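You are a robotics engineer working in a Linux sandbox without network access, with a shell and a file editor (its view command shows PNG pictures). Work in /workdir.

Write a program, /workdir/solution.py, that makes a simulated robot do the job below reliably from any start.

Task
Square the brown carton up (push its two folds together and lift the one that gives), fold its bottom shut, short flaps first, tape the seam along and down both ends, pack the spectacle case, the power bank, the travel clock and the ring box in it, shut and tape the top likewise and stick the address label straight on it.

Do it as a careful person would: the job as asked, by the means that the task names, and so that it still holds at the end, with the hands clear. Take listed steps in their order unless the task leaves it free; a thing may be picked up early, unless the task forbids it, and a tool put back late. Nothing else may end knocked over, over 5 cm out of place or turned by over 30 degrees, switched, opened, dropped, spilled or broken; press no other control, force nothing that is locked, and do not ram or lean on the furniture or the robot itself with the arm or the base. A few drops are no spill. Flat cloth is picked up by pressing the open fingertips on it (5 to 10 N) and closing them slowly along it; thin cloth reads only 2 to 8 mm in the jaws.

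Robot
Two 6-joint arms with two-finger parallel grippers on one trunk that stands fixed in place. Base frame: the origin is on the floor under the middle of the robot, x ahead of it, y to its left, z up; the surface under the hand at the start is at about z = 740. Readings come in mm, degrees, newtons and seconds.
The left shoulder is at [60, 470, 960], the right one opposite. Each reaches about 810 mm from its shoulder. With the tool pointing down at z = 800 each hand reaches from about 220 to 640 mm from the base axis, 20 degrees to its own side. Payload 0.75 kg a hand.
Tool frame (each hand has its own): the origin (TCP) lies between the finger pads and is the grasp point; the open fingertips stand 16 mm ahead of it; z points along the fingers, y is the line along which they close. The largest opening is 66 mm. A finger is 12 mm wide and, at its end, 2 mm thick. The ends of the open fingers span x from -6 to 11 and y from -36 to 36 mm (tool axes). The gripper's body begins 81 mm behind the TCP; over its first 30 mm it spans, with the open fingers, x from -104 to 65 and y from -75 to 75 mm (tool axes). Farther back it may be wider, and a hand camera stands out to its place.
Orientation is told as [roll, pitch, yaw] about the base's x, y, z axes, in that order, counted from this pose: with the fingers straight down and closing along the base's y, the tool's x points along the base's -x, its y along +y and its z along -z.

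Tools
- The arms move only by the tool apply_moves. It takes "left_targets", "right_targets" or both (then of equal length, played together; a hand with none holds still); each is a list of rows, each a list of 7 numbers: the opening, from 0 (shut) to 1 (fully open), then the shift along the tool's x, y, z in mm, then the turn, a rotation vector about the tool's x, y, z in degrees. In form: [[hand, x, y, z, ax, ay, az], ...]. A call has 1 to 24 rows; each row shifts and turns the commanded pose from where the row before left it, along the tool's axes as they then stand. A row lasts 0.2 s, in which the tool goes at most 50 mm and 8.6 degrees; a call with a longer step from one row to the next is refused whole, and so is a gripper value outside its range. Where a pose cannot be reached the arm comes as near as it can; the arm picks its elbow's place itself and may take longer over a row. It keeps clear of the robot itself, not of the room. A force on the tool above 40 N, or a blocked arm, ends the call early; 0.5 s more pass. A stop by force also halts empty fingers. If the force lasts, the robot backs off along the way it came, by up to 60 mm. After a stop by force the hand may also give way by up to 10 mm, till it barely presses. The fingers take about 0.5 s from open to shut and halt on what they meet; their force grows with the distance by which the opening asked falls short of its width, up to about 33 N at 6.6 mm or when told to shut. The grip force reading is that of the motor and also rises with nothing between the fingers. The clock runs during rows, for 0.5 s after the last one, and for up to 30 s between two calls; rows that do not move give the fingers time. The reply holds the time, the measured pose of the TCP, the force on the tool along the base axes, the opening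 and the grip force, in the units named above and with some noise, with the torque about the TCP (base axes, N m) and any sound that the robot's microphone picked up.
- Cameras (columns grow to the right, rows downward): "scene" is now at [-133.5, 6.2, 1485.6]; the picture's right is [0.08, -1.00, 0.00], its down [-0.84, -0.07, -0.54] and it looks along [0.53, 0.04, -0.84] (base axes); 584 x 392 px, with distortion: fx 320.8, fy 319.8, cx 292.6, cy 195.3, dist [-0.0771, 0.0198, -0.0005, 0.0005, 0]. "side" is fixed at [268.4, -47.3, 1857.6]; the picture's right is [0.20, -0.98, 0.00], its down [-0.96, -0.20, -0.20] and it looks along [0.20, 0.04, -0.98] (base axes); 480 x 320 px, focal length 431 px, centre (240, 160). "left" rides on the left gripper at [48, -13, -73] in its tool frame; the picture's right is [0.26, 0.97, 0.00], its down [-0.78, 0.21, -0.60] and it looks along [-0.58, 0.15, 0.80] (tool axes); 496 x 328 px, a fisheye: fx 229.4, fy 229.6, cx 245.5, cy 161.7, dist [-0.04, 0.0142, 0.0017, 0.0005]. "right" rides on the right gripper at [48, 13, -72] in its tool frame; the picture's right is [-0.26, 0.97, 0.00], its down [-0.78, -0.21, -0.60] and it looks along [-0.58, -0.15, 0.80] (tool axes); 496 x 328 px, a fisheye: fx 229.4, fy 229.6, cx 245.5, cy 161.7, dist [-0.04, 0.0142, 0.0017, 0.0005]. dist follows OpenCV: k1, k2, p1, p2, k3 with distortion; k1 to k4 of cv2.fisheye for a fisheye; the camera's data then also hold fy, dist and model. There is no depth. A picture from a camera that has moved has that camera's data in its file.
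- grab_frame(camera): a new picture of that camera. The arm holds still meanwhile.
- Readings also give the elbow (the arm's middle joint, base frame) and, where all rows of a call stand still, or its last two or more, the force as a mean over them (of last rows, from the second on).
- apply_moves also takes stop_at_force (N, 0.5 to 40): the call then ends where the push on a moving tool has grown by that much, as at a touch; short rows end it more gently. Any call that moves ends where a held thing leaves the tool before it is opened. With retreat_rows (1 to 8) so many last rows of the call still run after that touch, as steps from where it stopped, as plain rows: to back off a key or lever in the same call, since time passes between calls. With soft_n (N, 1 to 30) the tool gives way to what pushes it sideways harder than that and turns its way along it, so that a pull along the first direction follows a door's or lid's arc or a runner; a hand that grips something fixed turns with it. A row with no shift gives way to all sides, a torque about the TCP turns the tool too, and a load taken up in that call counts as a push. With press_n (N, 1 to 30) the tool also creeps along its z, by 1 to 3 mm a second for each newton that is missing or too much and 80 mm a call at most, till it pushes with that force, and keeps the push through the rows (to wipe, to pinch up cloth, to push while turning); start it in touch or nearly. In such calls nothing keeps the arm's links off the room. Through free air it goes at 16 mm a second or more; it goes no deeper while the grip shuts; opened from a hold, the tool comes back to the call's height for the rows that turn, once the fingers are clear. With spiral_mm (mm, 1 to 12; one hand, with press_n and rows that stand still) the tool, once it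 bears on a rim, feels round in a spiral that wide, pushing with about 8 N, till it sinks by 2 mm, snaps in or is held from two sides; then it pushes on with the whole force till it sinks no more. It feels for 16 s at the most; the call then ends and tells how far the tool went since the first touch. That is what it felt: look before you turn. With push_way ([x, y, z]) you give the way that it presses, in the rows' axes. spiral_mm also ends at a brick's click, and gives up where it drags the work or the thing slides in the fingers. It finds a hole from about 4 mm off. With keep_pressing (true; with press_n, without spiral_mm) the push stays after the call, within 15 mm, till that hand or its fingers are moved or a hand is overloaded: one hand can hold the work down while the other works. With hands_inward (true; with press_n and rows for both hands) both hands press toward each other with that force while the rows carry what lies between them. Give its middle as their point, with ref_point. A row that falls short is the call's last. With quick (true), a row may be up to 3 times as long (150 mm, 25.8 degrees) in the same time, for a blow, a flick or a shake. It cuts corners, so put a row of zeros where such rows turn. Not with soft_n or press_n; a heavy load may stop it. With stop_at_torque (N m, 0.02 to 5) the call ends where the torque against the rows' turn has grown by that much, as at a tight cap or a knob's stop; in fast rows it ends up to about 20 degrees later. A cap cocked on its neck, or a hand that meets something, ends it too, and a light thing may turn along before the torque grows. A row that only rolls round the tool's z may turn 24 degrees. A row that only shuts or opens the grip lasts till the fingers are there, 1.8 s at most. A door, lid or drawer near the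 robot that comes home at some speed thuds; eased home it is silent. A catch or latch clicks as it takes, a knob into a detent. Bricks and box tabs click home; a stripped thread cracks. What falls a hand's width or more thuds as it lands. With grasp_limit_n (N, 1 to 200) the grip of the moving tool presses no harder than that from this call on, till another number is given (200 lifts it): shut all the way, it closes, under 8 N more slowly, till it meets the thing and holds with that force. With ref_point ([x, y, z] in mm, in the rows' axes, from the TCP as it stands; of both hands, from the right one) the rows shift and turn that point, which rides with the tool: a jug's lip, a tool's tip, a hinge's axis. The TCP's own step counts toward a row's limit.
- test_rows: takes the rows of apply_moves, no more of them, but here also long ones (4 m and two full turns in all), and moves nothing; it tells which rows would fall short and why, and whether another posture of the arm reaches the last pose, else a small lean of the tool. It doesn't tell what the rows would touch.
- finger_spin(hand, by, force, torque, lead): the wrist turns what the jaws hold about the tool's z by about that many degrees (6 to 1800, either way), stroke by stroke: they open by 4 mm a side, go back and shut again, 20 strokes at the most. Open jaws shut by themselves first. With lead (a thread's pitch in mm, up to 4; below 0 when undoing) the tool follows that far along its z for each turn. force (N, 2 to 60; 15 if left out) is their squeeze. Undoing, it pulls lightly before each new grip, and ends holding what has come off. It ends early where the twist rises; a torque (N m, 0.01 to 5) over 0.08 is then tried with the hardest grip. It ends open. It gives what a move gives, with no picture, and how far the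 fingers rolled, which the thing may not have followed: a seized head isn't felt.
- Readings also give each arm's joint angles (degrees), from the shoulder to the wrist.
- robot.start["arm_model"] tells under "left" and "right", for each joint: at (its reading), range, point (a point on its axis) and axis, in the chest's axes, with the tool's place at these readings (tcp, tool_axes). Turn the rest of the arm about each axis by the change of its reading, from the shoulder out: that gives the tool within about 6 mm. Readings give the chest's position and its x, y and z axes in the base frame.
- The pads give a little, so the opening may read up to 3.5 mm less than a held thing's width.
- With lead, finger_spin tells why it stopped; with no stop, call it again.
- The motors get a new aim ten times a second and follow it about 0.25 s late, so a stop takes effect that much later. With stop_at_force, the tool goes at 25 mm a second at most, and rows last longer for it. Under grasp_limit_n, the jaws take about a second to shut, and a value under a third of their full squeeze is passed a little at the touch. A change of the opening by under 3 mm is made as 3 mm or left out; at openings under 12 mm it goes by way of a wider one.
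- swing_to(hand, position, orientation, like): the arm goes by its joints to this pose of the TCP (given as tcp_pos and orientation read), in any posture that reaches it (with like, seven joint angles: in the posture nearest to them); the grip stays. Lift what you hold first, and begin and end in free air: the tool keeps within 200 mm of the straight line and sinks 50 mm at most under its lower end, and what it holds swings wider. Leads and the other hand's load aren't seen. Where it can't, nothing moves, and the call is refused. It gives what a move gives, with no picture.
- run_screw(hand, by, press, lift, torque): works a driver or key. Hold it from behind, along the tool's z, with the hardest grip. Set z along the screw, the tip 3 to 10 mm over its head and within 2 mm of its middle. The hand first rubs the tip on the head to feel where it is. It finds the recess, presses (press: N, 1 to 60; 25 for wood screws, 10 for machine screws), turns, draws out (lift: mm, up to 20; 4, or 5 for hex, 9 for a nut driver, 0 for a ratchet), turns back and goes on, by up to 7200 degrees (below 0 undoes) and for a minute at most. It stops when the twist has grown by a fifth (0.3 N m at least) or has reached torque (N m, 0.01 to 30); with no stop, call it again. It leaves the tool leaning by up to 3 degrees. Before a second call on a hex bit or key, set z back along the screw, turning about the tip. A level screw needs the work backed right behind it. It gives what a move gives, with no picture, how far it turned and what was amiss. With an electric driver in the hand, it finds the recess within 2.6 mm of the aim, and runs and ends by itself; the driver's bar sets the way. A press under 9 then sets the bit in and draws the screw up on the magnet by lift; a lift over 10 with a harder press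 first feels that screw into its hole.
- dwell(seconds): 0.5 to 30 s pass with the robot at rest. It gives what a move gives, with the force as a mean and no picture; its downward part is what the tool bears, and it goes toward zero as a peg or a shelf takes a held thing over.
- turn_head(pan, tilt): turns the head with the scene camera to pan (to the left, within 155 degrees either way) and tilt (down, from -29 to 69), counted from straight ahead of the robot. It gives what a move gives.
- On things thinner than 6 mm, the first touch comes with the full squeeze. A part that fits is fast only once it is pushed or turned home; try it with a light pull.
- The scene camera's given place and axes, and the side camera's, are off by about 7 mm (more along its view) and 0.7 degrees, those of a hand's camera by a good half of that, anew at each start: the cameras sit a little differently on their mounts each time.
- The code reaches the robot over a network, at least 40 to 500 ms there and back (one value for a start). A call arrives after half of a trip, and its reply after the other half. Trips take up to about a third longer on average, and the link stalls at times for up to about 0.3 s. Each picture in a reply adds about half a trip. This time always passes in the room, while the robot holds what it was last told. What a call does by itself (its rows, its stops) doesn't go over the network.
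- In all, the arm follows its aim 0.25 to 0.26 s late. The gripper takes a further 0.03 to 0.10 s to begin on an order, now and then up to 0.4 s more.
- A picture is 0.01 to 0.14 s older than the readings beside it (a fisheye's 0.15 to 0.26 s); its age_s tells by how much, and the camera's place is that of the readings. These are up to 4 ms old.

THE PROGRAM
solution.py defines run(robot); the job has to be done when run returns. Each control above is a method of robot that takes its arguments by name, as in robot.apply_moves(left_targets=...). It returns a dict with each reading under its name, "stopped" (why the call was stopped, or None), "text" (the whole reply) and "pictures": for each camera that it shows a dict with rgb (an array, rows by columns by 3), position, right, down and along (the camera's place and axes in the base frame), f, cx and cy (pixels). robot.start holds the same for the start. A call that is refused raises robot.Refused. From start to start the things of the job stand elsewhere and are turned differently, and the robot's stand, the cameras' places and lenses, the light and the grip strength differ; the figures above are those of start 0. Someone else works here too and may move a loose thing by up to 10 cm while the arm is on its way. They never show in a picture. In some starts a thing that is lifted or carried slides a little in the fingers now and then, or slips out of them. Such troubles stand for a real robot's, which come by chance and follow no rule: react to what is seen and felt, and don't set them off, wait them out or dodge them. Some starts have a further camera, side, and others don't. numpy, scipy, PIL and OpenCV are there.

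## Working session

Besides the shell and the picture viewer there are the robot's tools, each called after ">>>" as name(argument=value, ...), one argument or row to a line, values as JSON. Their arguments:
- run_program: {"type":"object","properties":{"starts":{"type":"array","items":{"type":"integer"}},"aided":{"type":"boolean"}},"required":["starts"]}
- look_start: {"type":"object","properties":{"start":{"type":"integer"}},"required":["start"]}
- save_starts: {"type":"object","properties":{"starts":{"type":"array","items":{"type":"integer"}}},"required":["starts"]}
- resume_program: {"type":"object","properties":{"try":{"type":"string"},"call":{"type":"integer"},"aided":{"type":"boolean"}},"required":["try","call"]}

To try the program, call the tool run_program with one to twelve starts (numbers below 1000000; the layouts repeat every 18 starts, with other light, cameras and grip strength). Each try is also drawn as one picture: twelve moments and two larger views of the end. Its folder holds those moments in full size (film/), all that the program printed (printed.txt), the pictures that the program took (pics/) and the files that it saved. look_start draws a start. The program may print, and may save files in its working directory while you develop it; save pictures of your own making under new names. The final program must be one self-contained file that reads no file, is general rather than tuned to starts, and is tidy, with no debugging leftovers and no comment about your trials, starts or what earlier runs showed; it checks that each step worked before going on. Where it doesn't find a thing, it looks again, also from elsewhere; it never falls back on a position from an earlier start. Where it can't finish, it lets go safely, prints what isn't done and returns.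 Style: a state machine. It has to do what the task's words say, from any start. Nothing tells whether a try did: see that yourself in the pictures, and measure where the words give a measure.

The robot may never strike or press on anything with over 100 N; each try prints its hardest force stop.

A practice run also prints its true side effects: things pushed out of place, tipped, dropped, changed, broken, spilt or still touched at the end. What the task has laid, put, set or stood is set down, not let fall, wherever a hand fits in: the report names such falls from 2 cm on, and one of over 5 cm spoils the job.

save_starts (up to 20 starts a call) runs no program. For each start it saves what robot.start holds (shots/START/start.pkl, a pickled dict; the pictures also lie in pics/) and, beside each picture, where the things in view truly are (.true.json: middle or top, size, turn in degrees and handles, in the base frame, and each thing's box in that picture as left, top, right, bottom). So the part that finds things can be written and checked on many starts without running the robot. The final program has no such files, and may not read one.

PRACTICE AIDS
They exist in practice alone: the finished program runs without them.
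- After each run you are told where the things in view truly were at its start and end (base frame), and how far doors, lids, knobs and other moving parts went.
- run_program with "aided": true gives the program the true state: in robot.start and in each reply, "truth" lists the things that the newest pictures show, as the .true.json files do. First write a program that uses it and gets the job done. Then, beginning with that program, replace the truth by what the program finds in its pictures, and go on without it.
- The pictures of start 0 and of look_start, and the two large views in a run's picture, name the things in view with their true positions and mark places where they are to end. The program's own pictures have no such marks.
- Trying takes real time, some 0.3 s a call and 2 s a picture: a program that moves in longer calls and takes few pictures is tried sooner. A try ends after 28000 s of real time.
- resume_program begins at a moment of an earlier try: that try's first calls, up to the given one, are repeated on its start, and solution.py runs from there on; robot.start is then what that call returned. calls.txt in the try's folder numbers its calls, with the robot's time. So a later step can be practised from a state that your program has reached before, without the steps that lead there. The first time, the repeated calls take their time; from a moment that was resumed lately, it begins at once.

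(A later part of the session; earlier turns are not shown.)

View /workdir/v/a.png

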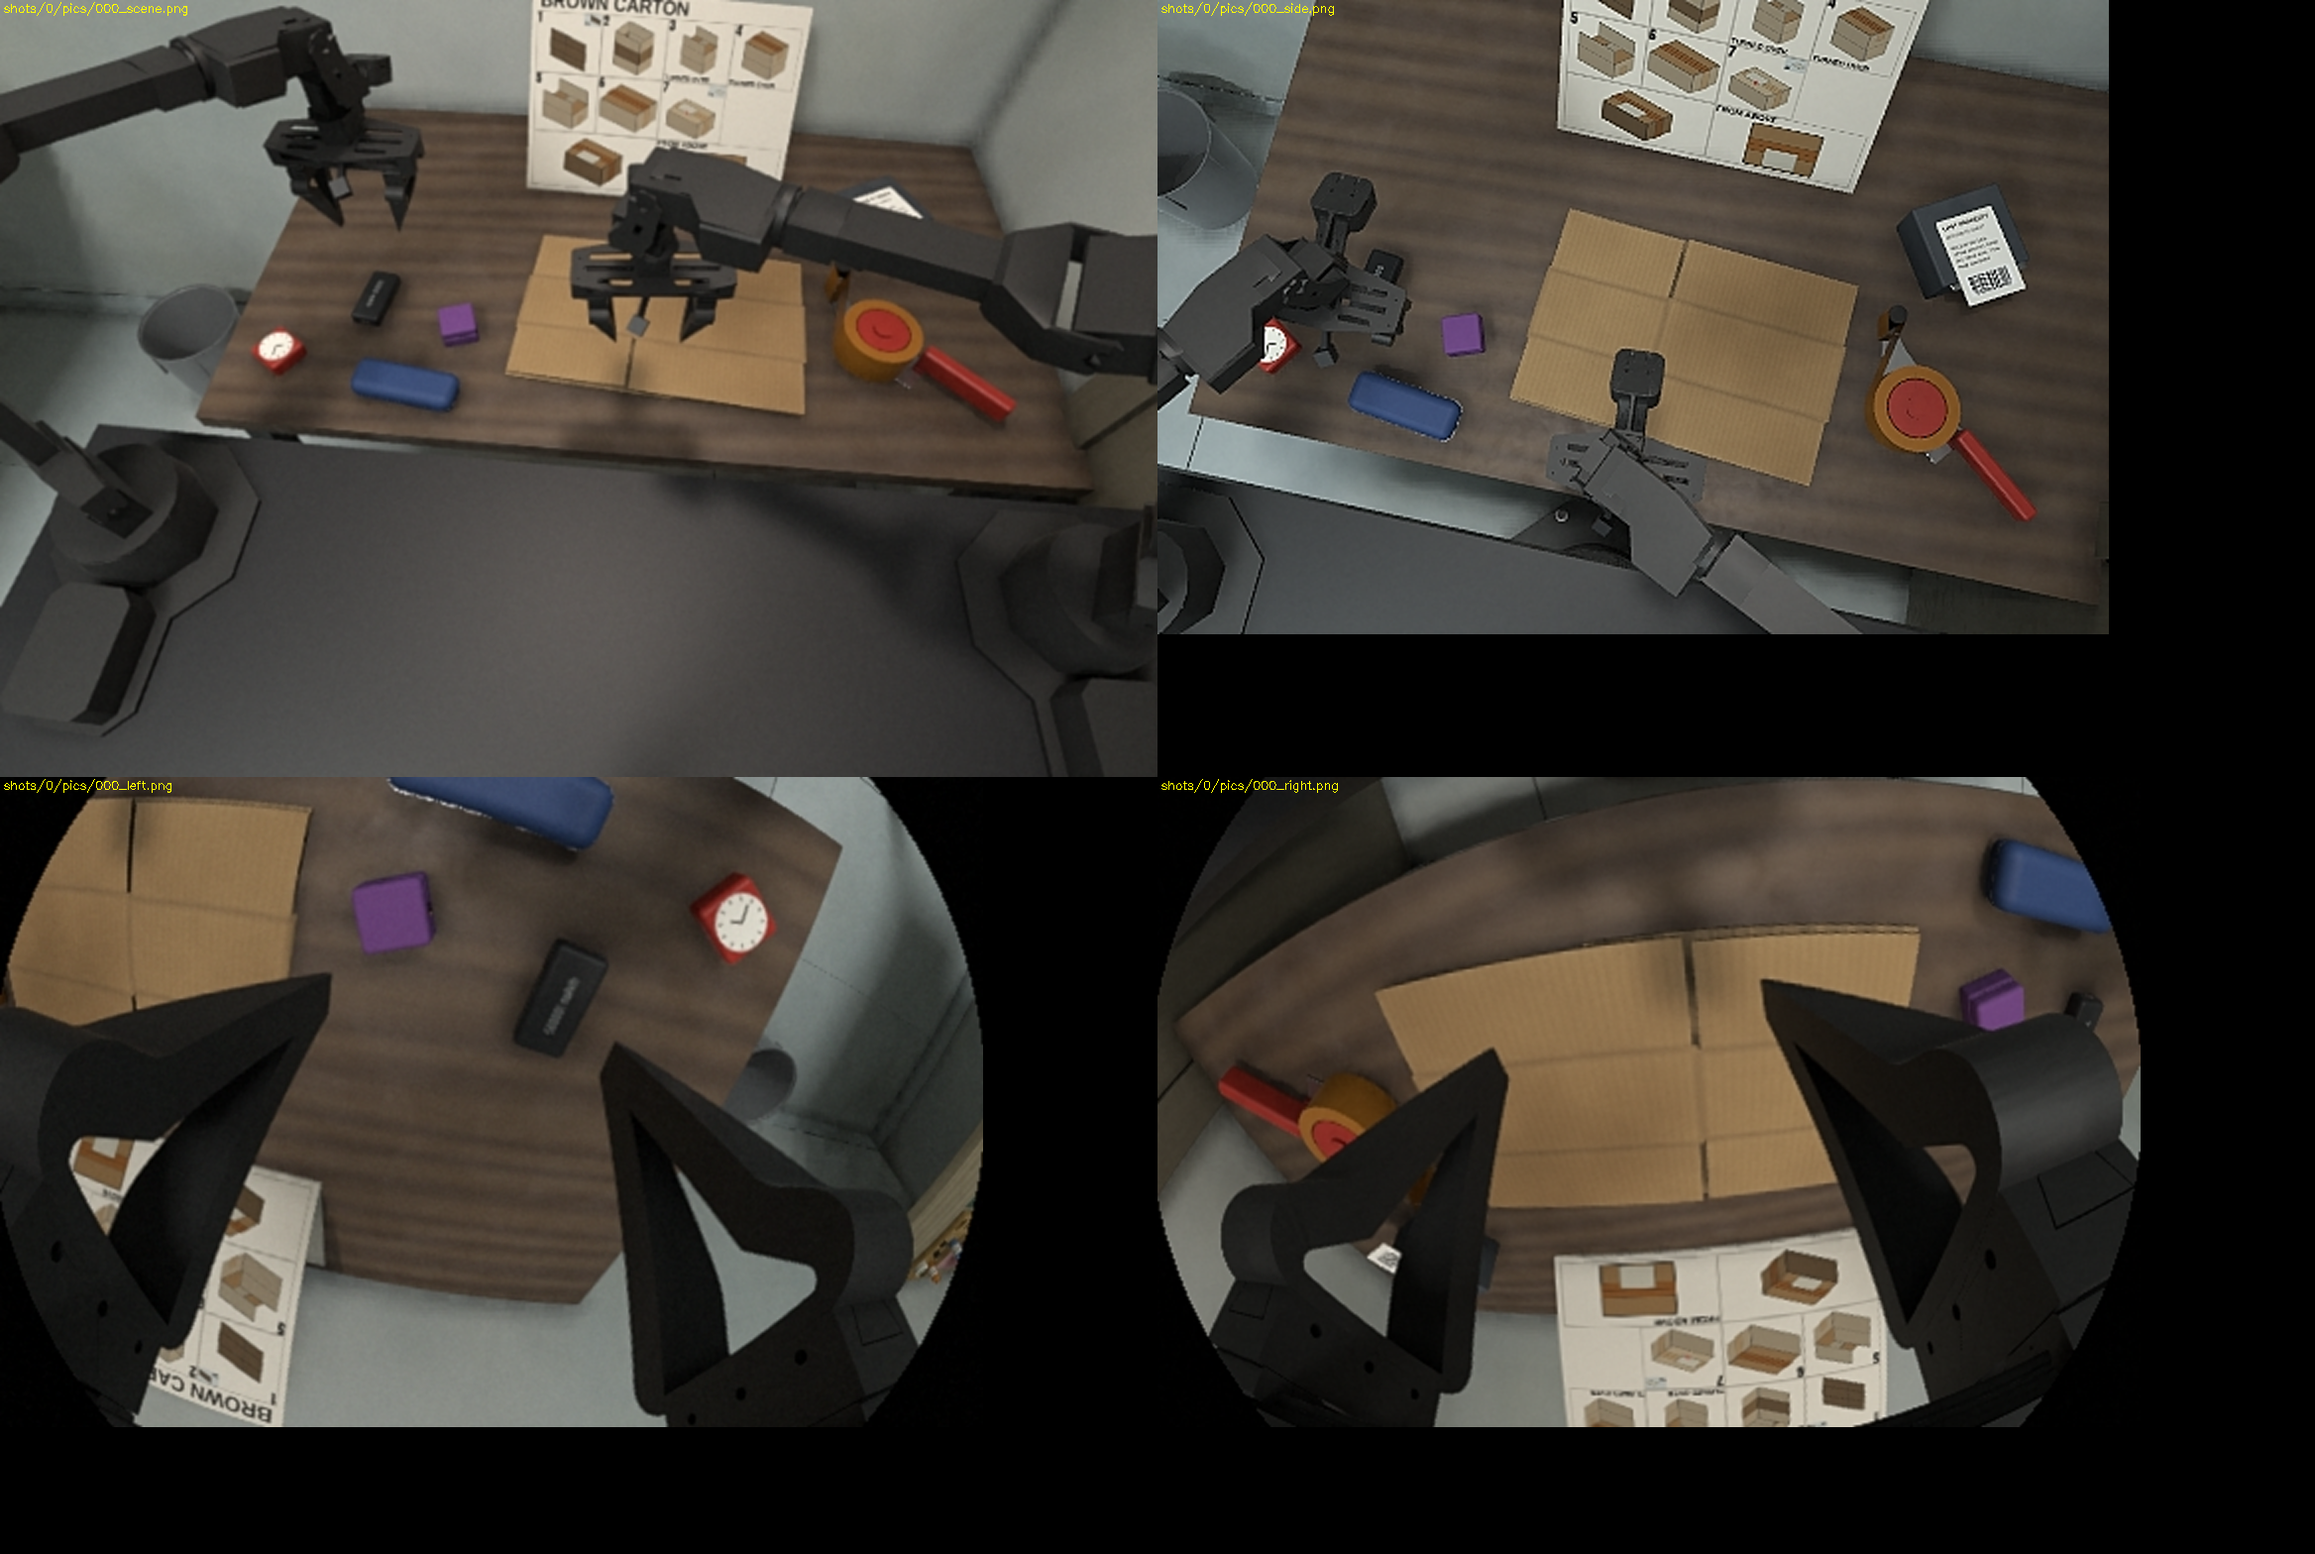

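View /workdir/v/b.png

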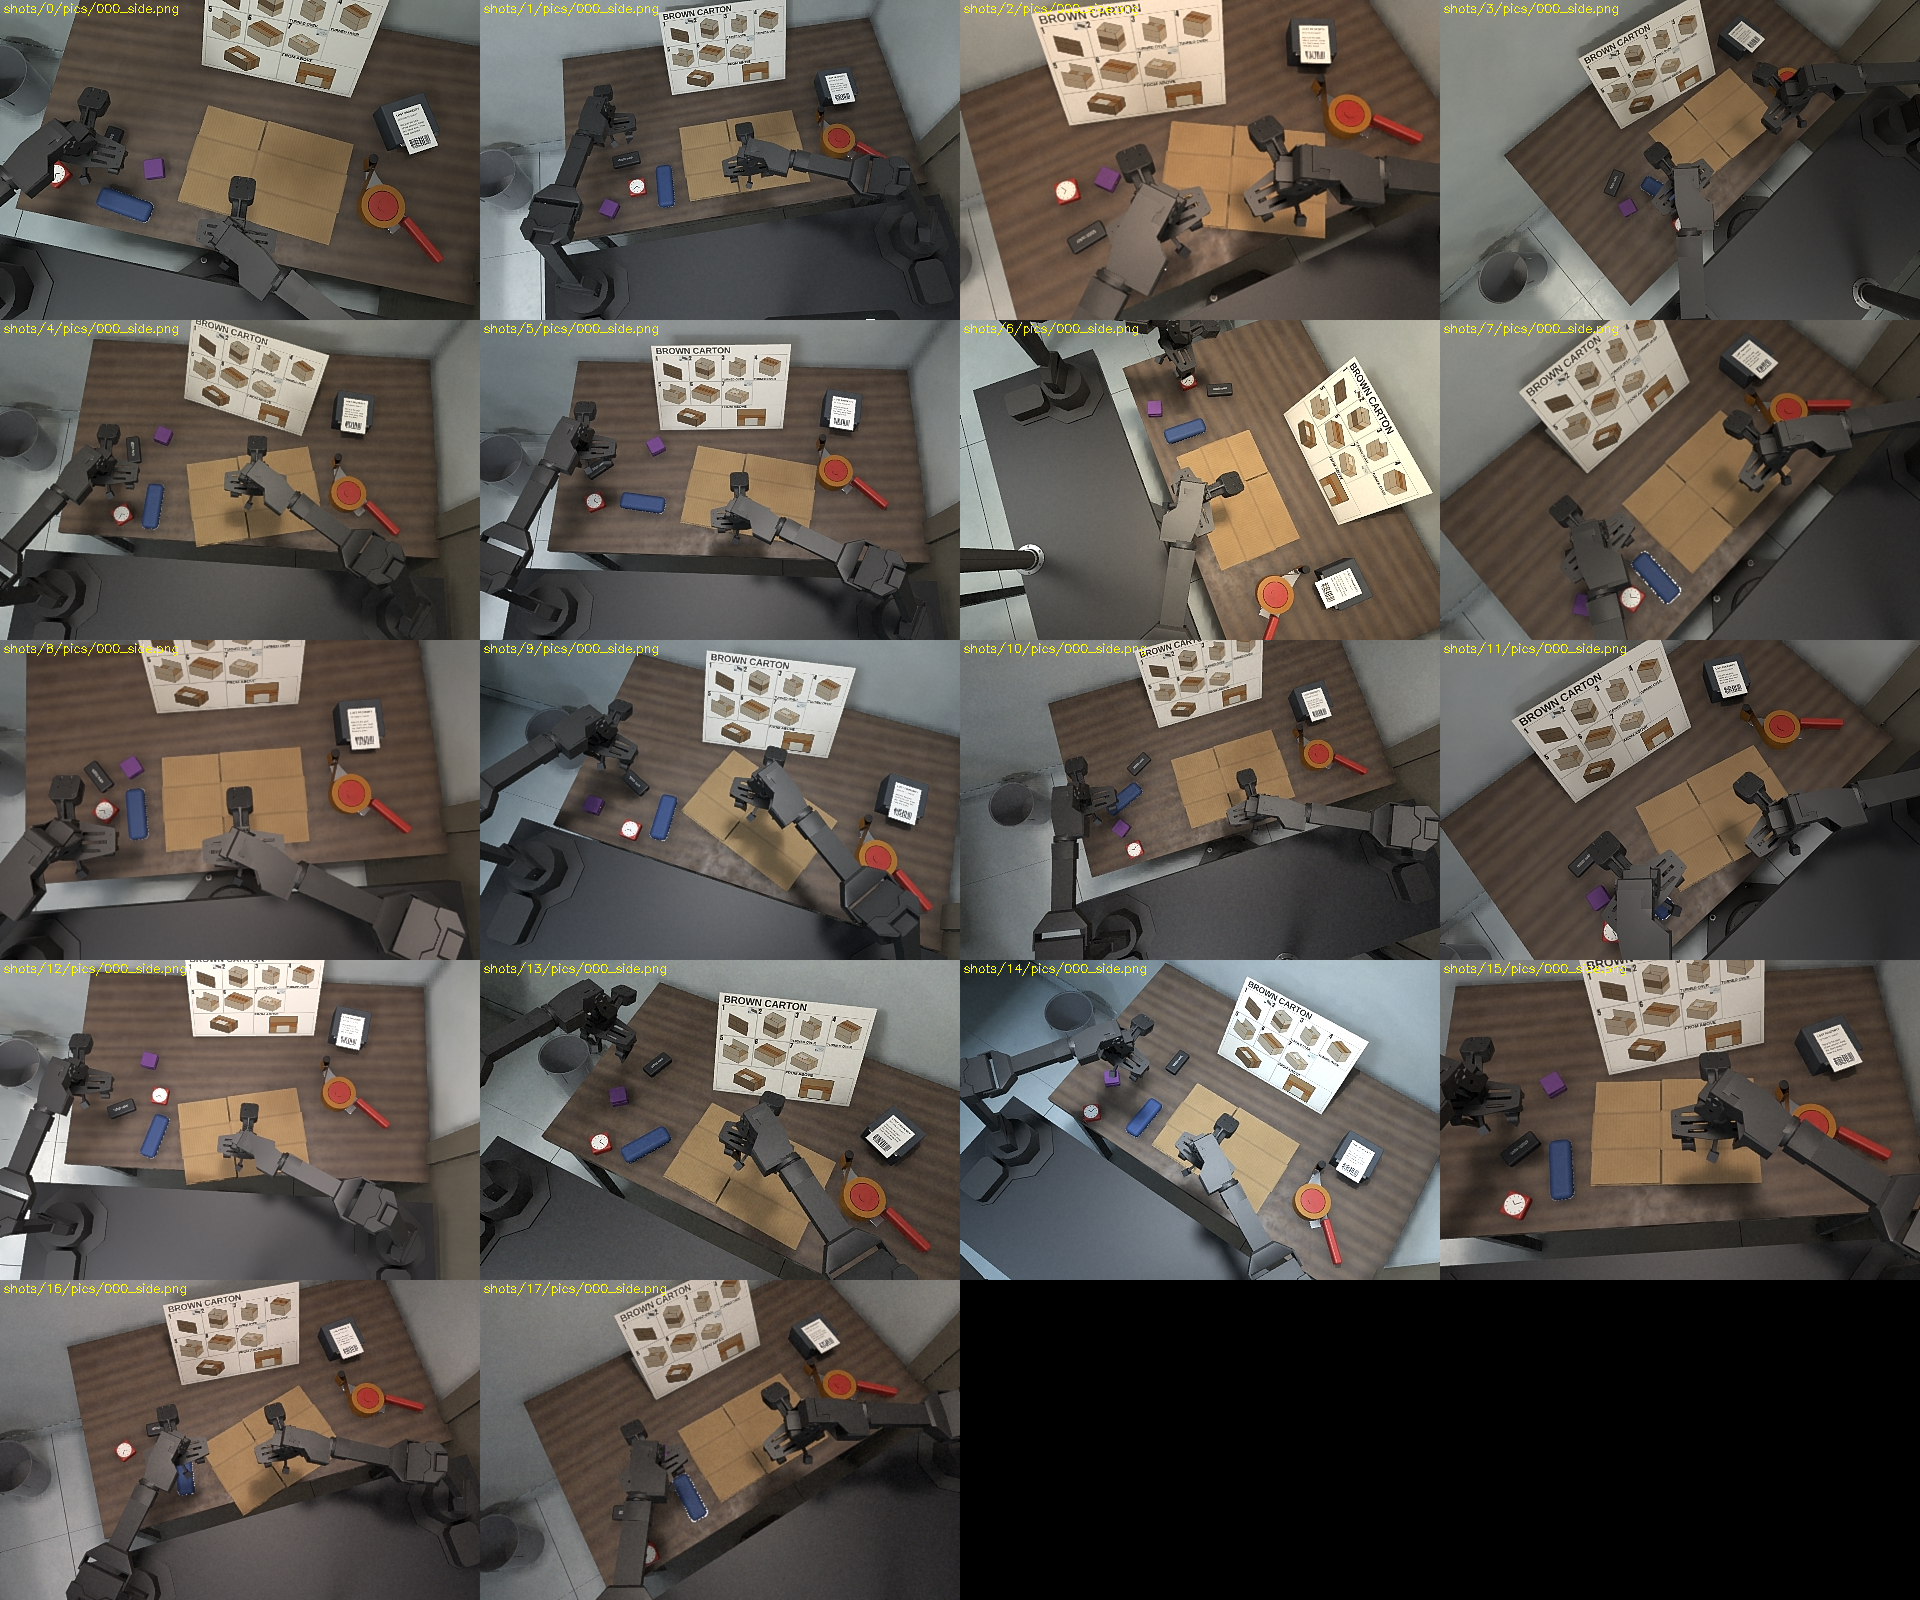

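View /workdir/v/c.png

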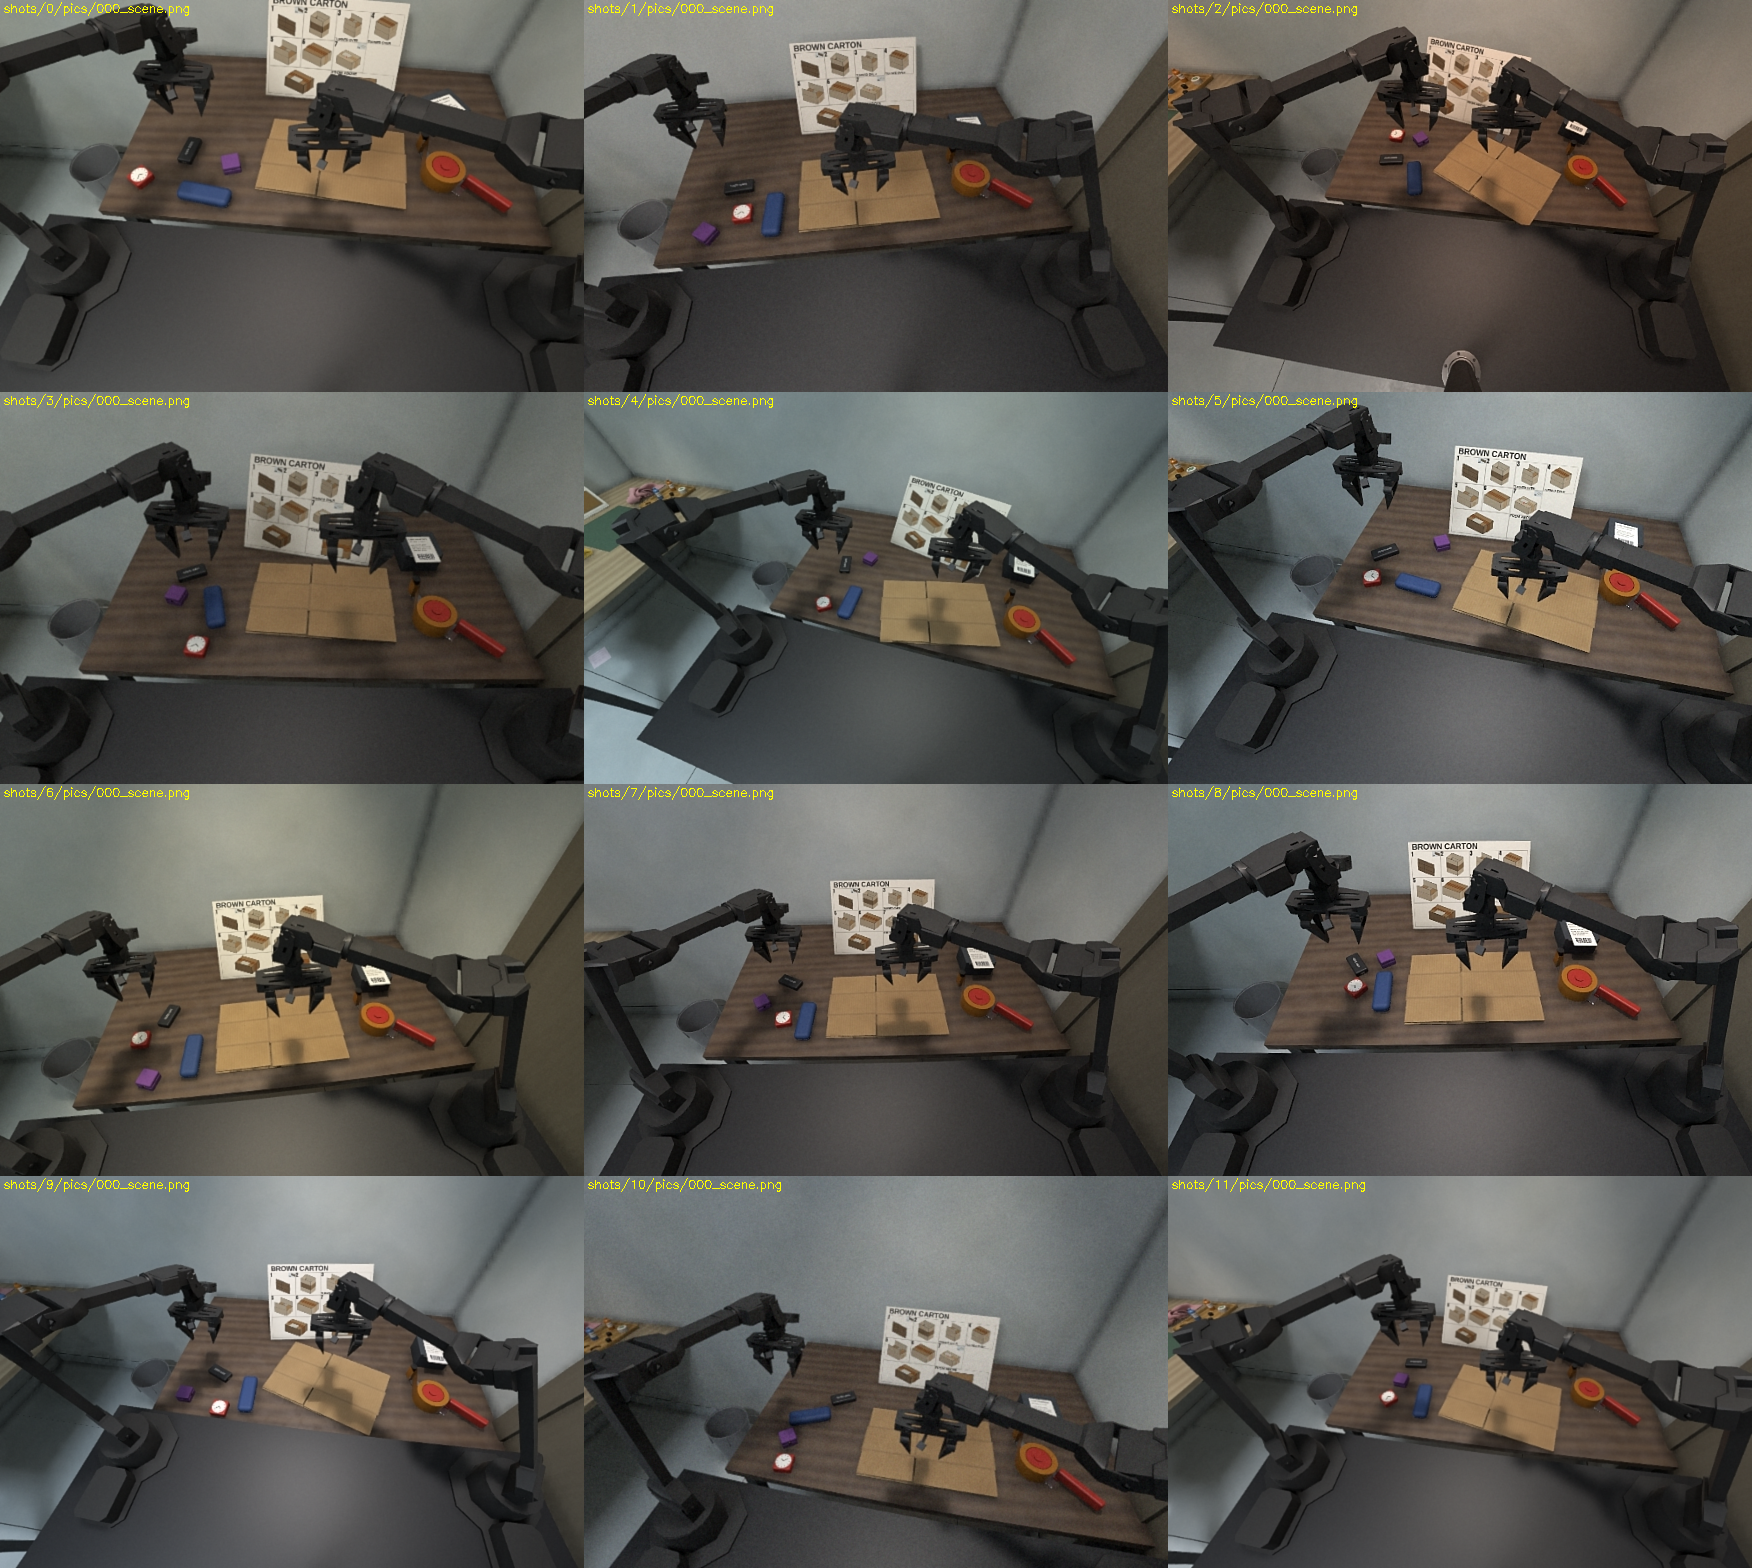

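```bash
cd /workdir; cat > tab.py <<'E'
import json,glob,pickle
for s in range(18):
    T={}
    for f in glob.glob(f'shots/{s}/pics/*.true.json'):
        for t in json.load(open(f))['things']: T[t['name']]=t
    d=pickle.load(open(f'shots/{s}/start.pkl','rb'))
    print('---',s,list(d['pictures']),d['head pan, tilt'],d['pictures']['scene']['position'],d['pictures']['scene']['f'],d['chest position'],d['left_tcp_pos'],d['right_tcp_pos'],d['pictures']['left']['f'])
    for n in ['brown carton','brown carton inside','spectacle case','power bank','travel clock','ring box','address label','red tape gun']:
        t=T.get(n)
        if t: print('  ',n,t.get('centre',t.get('top')),t['size'],t['yaw'],t.get('handles',''),t.get('foot_top_z'))
    print('  ',[n for n in T if n not in ['brown carton','brown carton inside','spectacle case','power bank','travel clock','ring box','address label','red tape gun'] and not n.startswith('brown carton')])
E
python3 tab.py
```

```text
--- 0 ['scene', 'right', 'left', 'side'] [4.8, 57.5] [-133.5    6.2 1485.6] 320.8 [0.1, 0.2, 960.1] [382.9, 282.7, 994.2] [286.9, -35.3, 950.2] 229.4
   brown carton [476.0, 19.0, 742.0] [240.0, 101.0, 4.0] -95.0  [740.0, 743.0]
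   brown carton inside [432.0, 23.0, 828.0] [228.0, 158.0] -95.0  None
   spectacle case [312.0, 275.0, 757.0] [145.0, 54.0, 34.0] -97.0  [740.0, 774.0]
   power bank [462.0, 357.0, 751.0] [92.0, 44.0, 22.0] 173.0  [740.0, 762.0]
   travel clock [353.0, 469.0, 753.0] [55.0, 55.0, 26.0] 147.0  [740.0, 766.0]
   ring box [418.0, 224.0, 757.0] [50.0, 50.0, 34.0] -161.0  [740.0, 774.0]
   address label [642.0, -410.0, 815.0] [76.0, 114.0, 0.0] -60.0  [814.0, 816.0]
   red tape gun [421.0, -398.0, 769.0] [307.0, 125.0, 58.0] 49.0 [[373.0, -480.0, 769.0]] [740.0, 798.0]
   []
--- 1 ['scene', 'right', 'left', 'side'] [-6.1, 53.2] [-128.6   -8.3 1491.4] 302.6 [-0.0, -0.1, 960.2] [446.8, 345.3, 984.2] [288.3, -20.6, 948.4] 229.4
   brown carton [445.0, 45.0, 742.0] [240.0, 101.0, 4.0] -90.0  [740.0, 743.0]
   brown carton inside [400.0, 45.0, 828.0] [228.0, 158.0] -90.0  None
   spectacle case [370.0, 235.0, 757.0] [145.0, 54.0, 34.0] -2.0  [740.0, 774.0]
   power bank [486.0, 354.0, 751.0] [92.0, 44.0, 22.0] -85.0  [740.0, 762.0]
   travel clock [381.0, 326.0, 753.0] [55.0, 55.0, 26.0] 92.0  [740.0, 766.0]
   ring box [322.0, 421.0, 757.0] [50.0, 50.0, 34.0] 148.0  [740.0, 774.0]
   address label [605.0, -410.0, 815.0] [76.0, 114.0, 0.0] -90.0  [814.0, 816.0]
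   red tape gun [411.0, -396.0, 769.0] [307.0, 125.0, 58.0] 45.0 [[357.0, -474.0, 769.0]] [740.0, 798.0]
   []
--- 2 ['scene', 'right', 'left', 'side'] [7.6, 59.1] [-135.7    9.5 1483.7] 244.1 [0.2, -0.1, 960.2] [309.4, 173.3, 1066.0] [287.2, -39.0, 1037.1] 229.4
   brown carton inside [424.0, 34.0, 828.0] [228.0, 158.0] -119.0  None
   spectacle case [355.0, 240.0, 757.0] [145.0, 54.0, 34.0] 14.0  [740.0, 774.0]
   power bank [434.0, 351.0, 751.0] [92.0, 44.0, 22.0] 99.0  [740.0, 762.0]
   travel clock [560.0, 360.0, 753.0] [55.0, 55.0, 26.0] -4.0  [740.0, 766.0]
   ring box [549.0, 258.0, 757.0] [50.0, 50.0, 34.0] -47.0  [740.0, 774.0]
   address label [664.0, -377.0, 815.0] [76.0, 114.0, 0.0] -115.0  [814.0, 816.0]
   []
--- 3 ['scene', 'right', 'left', 'side'] [2.0, 48.6] [-123.5    3.  1497.8] 330.4 [-0.0, -0.0, 960.1] [363.9, 206.5, 1045.2] [336.8, -109.7, 1042.7] 229.4
   brown carton inside [455.0, 16.0, 828.0] [228.0, 158.0] -94.0  None
   spectacle case [449.0, 235.0, 757.0] [145.0, 54.0, 34.0] 16.0  [740.0, 774.0]
   power bank [585.0, 333.0, 751.0] [92.0, 44.0, 22.0] -65.0  [740.0, 762.0]
   travel clock [317.0, 258.0, 753.0] [55.0, 55.0, 26.0] 83.0  [740.0, 766.0]
   ring box [486.0, 355.0, 757.0] [50.0, 50.0, 34.0] -104.0  [740.0, 774.0]
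   address label [644.0, -387.0, 815.0] [76.0, 114.0, 0.0] -86.0  [814.0, 816.0]
   red tape gun [399.0, -410.0, 769.0] [307.0, 125.0, 58.0] 44.0 [[344.0, -488.0, 769.0]] [740.0, 798.0]
   []
--- 4 ['scene', 'right', 'left', 'side'] [16.4, 51.0] [-129.1   22.9 1494.4] 243.5 [0.0, -0.2, 960.0] [343.0, 310.4, 1021.5] [350.2, -51.9, 1005.1] 229.4
   brown carton [387.0, 34.0, 742.0] [240.0, 101.0, 4.0] -78.0  [740.0, 743.0]
   brown carton inside [343.0, 24.0, 828.0] [228.0, 158.0] -78.0  None
   spectacle case [345.0, 267.0, 757.0] [145.0, 54.0, 34.0] -2.0  [740.0, 774.0]
   power bank [529.0, 354.0, 751.0] [92.0, 44.0, 22.0] -167.0  [740.0, 762.0]
   travel clock [312.0, 360.0, 753.0] [55.0, 55.0, 26.0] 125.0  [740.0, 766.0]
   ring box [584.0, 262.0, 757.0] [50.0, 50.0, 34.0] 163.0  [740.0, 774.0]
   address label [674.0, -356.0, 815.0] [76.0, 114.0, 0.0] -95.0  [814.0, 816.0]
   red tape gun [402.0, -375.0, 769.0] [307.0, 125.0, 58.0] 46.0 [[350.0, -454.0, 769.0]] [740.0, 798.0]
   []
--- 5 ['scene', 'right', 'left', 'side'] [11.9, 52.0] [-128.6   16.5 1493.1] 298.1 [-0.2, -0.1, 960.0] [421.5, 351.3, 1050.7] [287.1, -35.6, 950.0] 229.4
   brown carton [464.0, 10.0, 742.0] [240.0, 101.0, 4.0] -99.0  [740.0, 743.0]
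   brown carton inside [420.0, 17.0, 828.0] [228.0, 158.0] -99.0  None
   spectacle case [405.0, 270.0, 757.0] [145.0, 54.0, 34.0] -96.0  [740.0, 774.0]
   power bank [525.0, 428.0, 751.0] [92.0, 44.0, 22.0] -51.0  [740.0, 762.0]
   travel clock [404.0, 424.0, 753.0] [55.0, 55.0, 26.0] -155.0  [740.0, 766.0]
   ring box [604.0, 244.0, 757.0] [50.0, 50.0, 34.0] -149.0  [740.0, 774.0]
   address label [719.0, -375.0, 815.0] [76.0, 114.0, 0.0] -99.0  [814.0, 816.0]
   red tape gun [504.0, -379.0, 769.0] [307.0, 125.0, 58.0] 48.0 [[454.0, -460.0, 769.0]] [740.0, 798.0]
   []
--- 6 ['scene', 'right', 'left', 'side'] [-7.2, 43.2] [-119.   -11.1 1506.1] 282.2 [-0.1, 0.0, 960.1] [391.6, 314.5, 1018.3] [283.6, -60.1, 1032.9] 229.4
   brown carton [445.0, 45.0, 742.0] [240.0, 101.0, 4.0] -90.0  [740.0, 743.0]
   brown carton inside [400.0, 45.0, 828.0] [228.0, 158.0] -90.0  None
   spectacle case [370.0, 235.0, 757.0] [145.0, 54.0, 34.0] -2.0  [740.0, 774.0]
   power bank [542.0, 338.0, 751.0] [92.0, 44.0, 22.0] -18.0  [740.0, 762.0]
   travel clock [447.0, 411.0, 753.0] [55.0, 55.0, 26.0] -180.0  [740.0, 766.0]
   ring box [301.0, 352.0, 757.0] [50.0, 50.0, 34.0] -109.0  [740.0, 774.0]
   address label [605.0, -410.0, 815.0] [76.0, 114.0, 0.0] -90.0  [814.0, 816.0]
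   red tape gun [411.0, -396.0, 769.0] [307.0, 125.0, 58.0] 45.0 [[357.0, -474.0, 769.0]] [740.0, 798.0]
   []
--- 7 ['scene', 'right', 'left', 'side'] [-1.1, 47.8] [-122.5   -1.6 1499.1] 262.2 [0.0, -0.0, 959.9] [452.3, 278.9, 973.2] [343.2, -85.0, 990.7] 229.4
   brown carton [445.0, 45.0, 742.0] [240.0, 101.0, 4.0] -90.0  [740.0, 743.0]
   brown carton inside [400.0, 45.0, 828.0] [228.0, 158.0] -90.0  None
   spectacle case [370.0, 235.0, 757.0] [145.0, 54.0, 34.0] -2.0  [740.0, 774.0]
   power bank [552.0, 326.0, 751.0] [92.0, 44.0, 22.0] 63.0  [740.0, 762.0]
   travel clock [378.0, 314.0, 753.0] [55.0, 55.0, 26.0] -169.0  [740.0, 766.0]
   ring box [449.0, 408.0, 757.0] [50.0, 50.0, 34.0] -55.0  [740.0, 774.0]
   address label [605.0, -410.0, 815.0] [76.0, 114.0, 0.0] -90.0  [814.0, 816.0]
   red tape gun [411.0, -396.0, 769.0] [307.0, 125.0, 58.0] 45.0 [[357.0, -474.0, 769.0]] [740.0, 798.0]
   []
--- 8 ['scene', 'right', 'left', 'side'] [-0.9, 52.4] [-1.2730e+02 -1.2000e+00  1.4925e+03] 298.8 [0.2, 0.1, 959.9] [333.4, 253.1, 1067.8] [286.1, -44.0, 1027.0] 229.4
   brown carton inside [400.0, 45.0, 828.0] [228.0, 158.0] -90.0  None
   spectacle case [420.0, 237.0, 757.0] [145.0, 54.0, 34.0] -177.0  [740.0, 774.0]
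   power bank [536.0, 343.0, 751.0] [92.0, 44.0, 22.0] -146.0  [740.0, 762.0]
   travel clock [435.0, 325.0, 753.0] [55.0, 55.0, 26.0] 49.0  [740.0, 766.0]
   ring box [555.0, 246.0, 757.0] [50.0, 50.0, 34.0] 29.0  [740.0, 774.0]
   address label [605.0, -410.0, 815.0] [76.0, 114.0, 0.0] -90.0  [814.0, 816.0]
   red tape gun [411.0, -396.0, 769.0] [307.0, 125.0, 58.0] 45.0 [[357.0, -474.0, 769.0]] [740.0, 798.0]
   []
--- 9 ['scene', 'right', 'left', 'side'] [7.3, 51.4] [-126.8   10.3 1494. ] 243.1 [-0.0, 0.0, 959.9] [369.4, 349.6, 974.9] [351.5, -40.8, 991.3] 229.4
   brown carton inside [405.0, 49.0, 828.0] [228.0, 158.0] -111.0  None
   spectacle case [321.0, 231.0, 757.0] [145.0, 54.0, 34.0] 5.0  [740.0, 774.0]
   power bank [402.0, 361.0, 751.0] [92.0, 44.0, 22.0] -115.0  [740.0, 762.0]
   travel clock [252.0, 315.0, 753.0] [55.0, 55.0, 26.0] 88.0  [740.0, 766.0]
   ring box [290.0, 455.0, 757.0] [50.0, 50.0, 34.0] -1.0  [740.0, 774.0]
   address label [566.0, -449.0, 815.0] [76.0, 114.0, 0.0] -92.0  [814.0, 816.0]
   red tape gun [370.0, -443.0, 769.0] [307.0, 125.0, 58.0] 53.0 [[328.0, -528.0, 769.0]] [740.0, 798.0]
   ['carton leaflet']
--- 10 ['scene', 'right', 'left', 'side'] [11.1, 40.0] [-117.4   17.6 1511.1] 287.4 [-0.0, 0.0, 959.9] [426.1, 388.0, 1013.6] [288.6, -19.8, 949.1] 229.4
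   brown carton [445.0, 45.0, 742.0] [240.0, 101.0, 4.0] -90.0  [740.0, 743.0]
   brown carton inside [400.0, 45.0, 828.0] [228.0, 158.0] -90.0  None
   spectacle case [487.0, 369.0, 757.0] [145.0, 54.0, 34.0] -67.0  [740.0, 774.0]
   power bank [599.0, 281.0, 751.0] [92.0, 44.0, 22.0] -61.0  [740.0, 762.0]
   travel clock [296.0, 381.0, 753.0] [55.0, 55.0, 26.0] -83.0  [740.0, 766.0]
   ring box [384.0, 406.0, 757.0] [50.0, 50.0, 34.0] -53.0  [740.0, 774.0]
   address label [605.0, -410.0, 815.0] [76.0, 114.0, 0.0] -90.0  [814.0, 816.0]
   red tape gun [411.0, -396.0, 769.0] [307.0, 125.0, 58.0] 45.0 [[357.0, -474.0, 769.0]] [740.0, 798.0]
   []
--- 11 ['scene', 'right', 'left', 'side'] [8.2, 47.1] [-122.7   12.1 1500.2] 242.3 [0.1, 0.0, 959.9] [356.4, 219.6, 1072.5] [285.6, -49.1, 1005.1] 229.4
   brown carton inside [401.0, 29.0, 828.0] [228.0, 158.0] -103.0  None
   spectacle case [384.0, 227.0, 757.0] [145.0, 54.0, 34.0] 4.0  [740.0, 774.0]
   power bank [574.0, 305.0, 751.0] [92.0, 44.0, 22.0] -85.0  [740.0, 762.0]
   travel clock [377.0, 359.0, 753.0] [55.0, 55.0, 26.0] 136.0  [740.0, 766.0]
   ring box [468.0, 337.0, 757.0] [50.0, 50.0, 34.0] 85.0  [740.0, 774.0]
   address label [703.0, -361.0, 815.0] [76.0, 114.0, 0.0] -117.0  [814.0, 816.0]
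   []
--- 12 ['scene', 'right', 'left', 'side'] [10.9, 51.3] [-127.7   15.3 1494. ] 295.9 [-0.1, 0.0, 959.9] [400.7, 370.3, 1078.9] [286.8, -38.5, 949.9] 229.4
   brown carton [353.0, 62.0, 742.0] [240.0, 101.0, 4.0] -79.0  [740.0, 743.0]
   brown carton inside [309.0, 54.0, 828.0] [228.0, 158.0] -79.0  None
   spectacle case [350.0, 266.0, 757.0] [145.0, 54.0, 34.0] -17.0  [740.0, 774.0]
   power bank [438.0, 388.0, 751.0] [92.0, 44.0, 22.0] -66.0  [740.0, 762.0]
   travel clock [487.0, 261.0, 753.0] [55.0, 55.0, 26.0] 83.0  [740.0, 766.0]
   ring box [609.0, 309.0, 757.0] [50.0, 50.0, 34.0] 79.0  [740.0, 774.0]
   address label [725.0, -362.0, 815.0] [76.0, 114.0, 0.0] -100.0  [814.0, 816.0]
   red tape gun [503.0, -365.0, 769.0] [307.0, 125.0, 58.0] 50.0 [[457.0, -448.0, 769.0]] [740.0, 798.0]
   []
--- 13 ['scene', 'right', 'left', 'side'] [-6.4, 53.4] [-128.9   -8.8 1491.1] 242.7 [-0.1, 0.1, 959.9] [456.1, 371.6, 1000.9] [349.4, -54.4, 974.7] 229.4
   brown carton [422.0, 46.0, 742.0] [240.0, 101.0, 4.0] -94.0  [740.0, 743.0]
   brown carton inside [378.0, 48.0, 828.0] [228.0, 158.0] -94.0  None
   spectacle case [352.0, 259.0, 757.0] [145.0, 54.0, 34.0] -32.0  [740.0, 774.0]
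   power bank [612.0, 373.0, 751.0] [92.0, 44.0, 22.0] -19.0  [740.0, 762.0]
   travel clock [299.0, 379.0, 753.0] [55.0, 55.0, 26.0] -134.0  [740.0, 766.0]
   ring box [454.0, 417.0, 757.0] [50.0, 50.0, 34.0] 130.0  [740.0, 774.0]
   address label [650.0, -352.0, 815.0] [76.0, 114.0, 0.0] -116.0  [814.0, 816.0]
   red tape gun [455.0, -379.0, 769.0] [307.0, 125.0, 58.0] 66.0 [[433.0, -471.0, 769.0]] [740.0, 798.0]
   []
--- 14 ['scene', 'right', 'left', 'side'] [-5.4, 49.0] [-124.1   -7.8 1497.3] 289.8 [0.0, -0.0, 959.9] [376.4, 258.7, 1062.0] [282.1, -67.4, 1036.3] 229.4
   brown carton inside [400.0, 45.0, 828.0] [228.0, 158.0] -90.0  None
   spectacle case [370.0, 235.0, 757.0] [145.0, 54.0, 34.0] -2.0  [740.0, 774.0]
   power bank [605.0, 264.0, 751.0] [92.0, 44.0, 22.0] -1.0  [740.0, 762.0]
   travel clock [286.0, 392.0, 753.0] [55.0, 55.0, 26.0] -46.0  [740.0, 766.0]
   ring box [425.0, 414.0, 757.0] [50.0, 50.0, 34.0] 133.0  [740.0, 774.0]
   address label [605.0, -410.0, 815.0] [76.0, 114.0, 0.0] -90.0  [814.0, 816.0]
   red tape gun [411.0, -396.0, 769.0] [307.0, 125.0, 58.0] 45.0 [[357.0, -474.0, 769.0]] [740.0, 798.0]
   []
--- 15 ['scene', 'right', 'left', 'side'] [2.7, 47.9] [-122.7    3.9 1498.9] 285.7 [0.1, -0.0, 959.7] [429.5, 304.1, 976.0] [339.6, -100.5, 1031.4] 229.4
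   brown carton [475.0, 44.0, 742.0] [240.0, 101.0, 4.0] -93.0  [740.0, 743.0]
   brown carton inside [430.0, 46.0, 828.0] [228.0, 158.0] -93.0  None
   spectacle case [385.0, 235.0, 757.0] [145.0, 54.0, 34.0] 4.0  [740.0, 774.0]
   power bank [444.0, 336.0, 751.0] [92.0, 44.0, 22.0] 128.0  [740.0, 762.0]
   travel clock [307.0, 336.0, 753.0] [55.0, 55.0, 26.0] -113.0  [740.0, 766.0]
   ring box [608.0, 263.0, 757.0] [50.0, 50.0, 34.0] -150.0  [740.0, 774.0]
   address label [640.0, -454.0, 815.0] [76.0, 114.0, 0.0] -72.0  [814.0, 816.0]
   red tape gun [437.0, -402.0, 769.0] [307.0, 125.0, 58.0] 56.0 [[400.0, -490.0, 769.0]] [740.0, 798.0]
   []
--- 16 ['scene', 'right', 'left', 'side'] [-2.7, 57.8] [-133.6   -3.5 1485.3] 268.1 [-0.1, -0.1, 959.9] [335.0, 250.6, 1072.6] [288.8, -16.6, 1010.0] 229.4
   brown carton [358.0, 44.0, 742.0] [240.0, 101.0, 4.0] -73.0  [740.0, 743.0]
   brown carton inside [316.0, 31.0, 828.0] [228.0, 158.0] -73.0  None
   spectacle case [378.0, 264.0, 757.0] [145.0, 54.0, 34.0] -9.0  [740.0, 774.0]
   power bank [550.0, 306.0, 751.0] [92.0, 44.0, 22.0] -95.0  [740.0, 762.0]
   travel clock [504.0, 435.0, 753.0] [55.0, 55.0, 26.0] 115.0  [740.0, 766.0]
   ring box [411.0, 352.0, 757.0] [50.0, 50.0, 34.0] -120.0  [740.0, 774.0]
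   address label [659.0, -383.0, 815.0] [76.0, 114.0, 0.0] -85.0  [814.0, 816.0]
   []
--- 17 ['scene', 'right', 'left', 'side'] [-5.5, 47.7] [-122.8   -8.1 1499.3] 306.8 [0.1, -0.1, 960.1] [395.9, 276.1, 974.3] [289.4, -14.7, 1037.9] 229.4
   brown carton [445.0, 45.0, 742.0] [240.0, 101.0, 4.0] -90.0  [740.0, 743.0]
   brown carton inside [400.0, 45.0, 828.0] [228.0, 158.0] -90.0  None
   spectacle case [370.0, 235.0, 757.0] [145.0, 54.0, 34.0] -2.0  [740.0, 774.0]
   power bank [424.0, 414.0, 751.0] [92.0, 44.0, 22.0] -122.0  [740.0, 762.0]
   travel clock [289.0, 417.0, 753.0] [55.0, 55.0, 26.0] -5.0  [740.0, 766.0]
   ring box [535.0, 246.0, 757.0] [50.0, 50.0, 34.0] 152.0  [740.0, 774.0]
   address label [605.0, -410.0, 815.0] [76.0, 114.0, 0.0] -90.0  [814.0, 816.0]
   []
```

```bash
cd /workdir; cat > solution.py <<'E'
import numpy as np, time, os
def run(robot):
    print(os.getcwd())
    print([m for m in dir(robot) if not m.startswith('_')])
    for t in robot.start.get('truth',[]): print(t)
    r=robot.apply_moves(right_targets=[[1,0,-20,0,0,0,0]]*8,left_targets=[[1,0,10,0,0,0,0]]*8)
    print(r['text']); print(r.keys()); print(r['pictures'].keys())
    for i in range(3):
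        r=robot.apply_moves(right_targets=[[1,0,0,0,0,0,0]]*3)
        print(r['t'],r['right_tcp_pos'],r['right_orientation'],r['left_tcp_pos'],r['right_contact_force'], r['pictures'].keys())
    for i in range(3):
        r=robot.apply_moves(right_targets=[[1,0,0,10,0,0,0]]*3)
        print(r['t'],r['right_tcp_pos'],r['right_orientation'],r['left_tcp_pos'],r['right_contact_force'])
        r=robot.apply_moves(right_targets=[[1,0,0,-10,0,0,0]]*3)
        print(r['t'],r['right_tcp_pos'],r['right_orientation'],r['left_tcp_pos'],r['right_contact_force'])
    r=robot.test_rows(right_targets=[[1,-400,0,0,0,0,0]]); print(r)
    r=robot.dwell(seconds=1); print(r['text'])
    r=robot.turn_head(pan=0,tilt=45); print(r['text']); print(r['pictures'].keys())
    r=robot.grab_frame(camera='scene'); print(r['text']); print(r.keys()); print(r['pictures'].keys())
    r=robot.swing_to(hand='right',position=[430,-380,900],orientation=[0,0,0]); print(r['text'])
    r=robot.grab_frame(camera='right')
E
```

```text
(no output)
```

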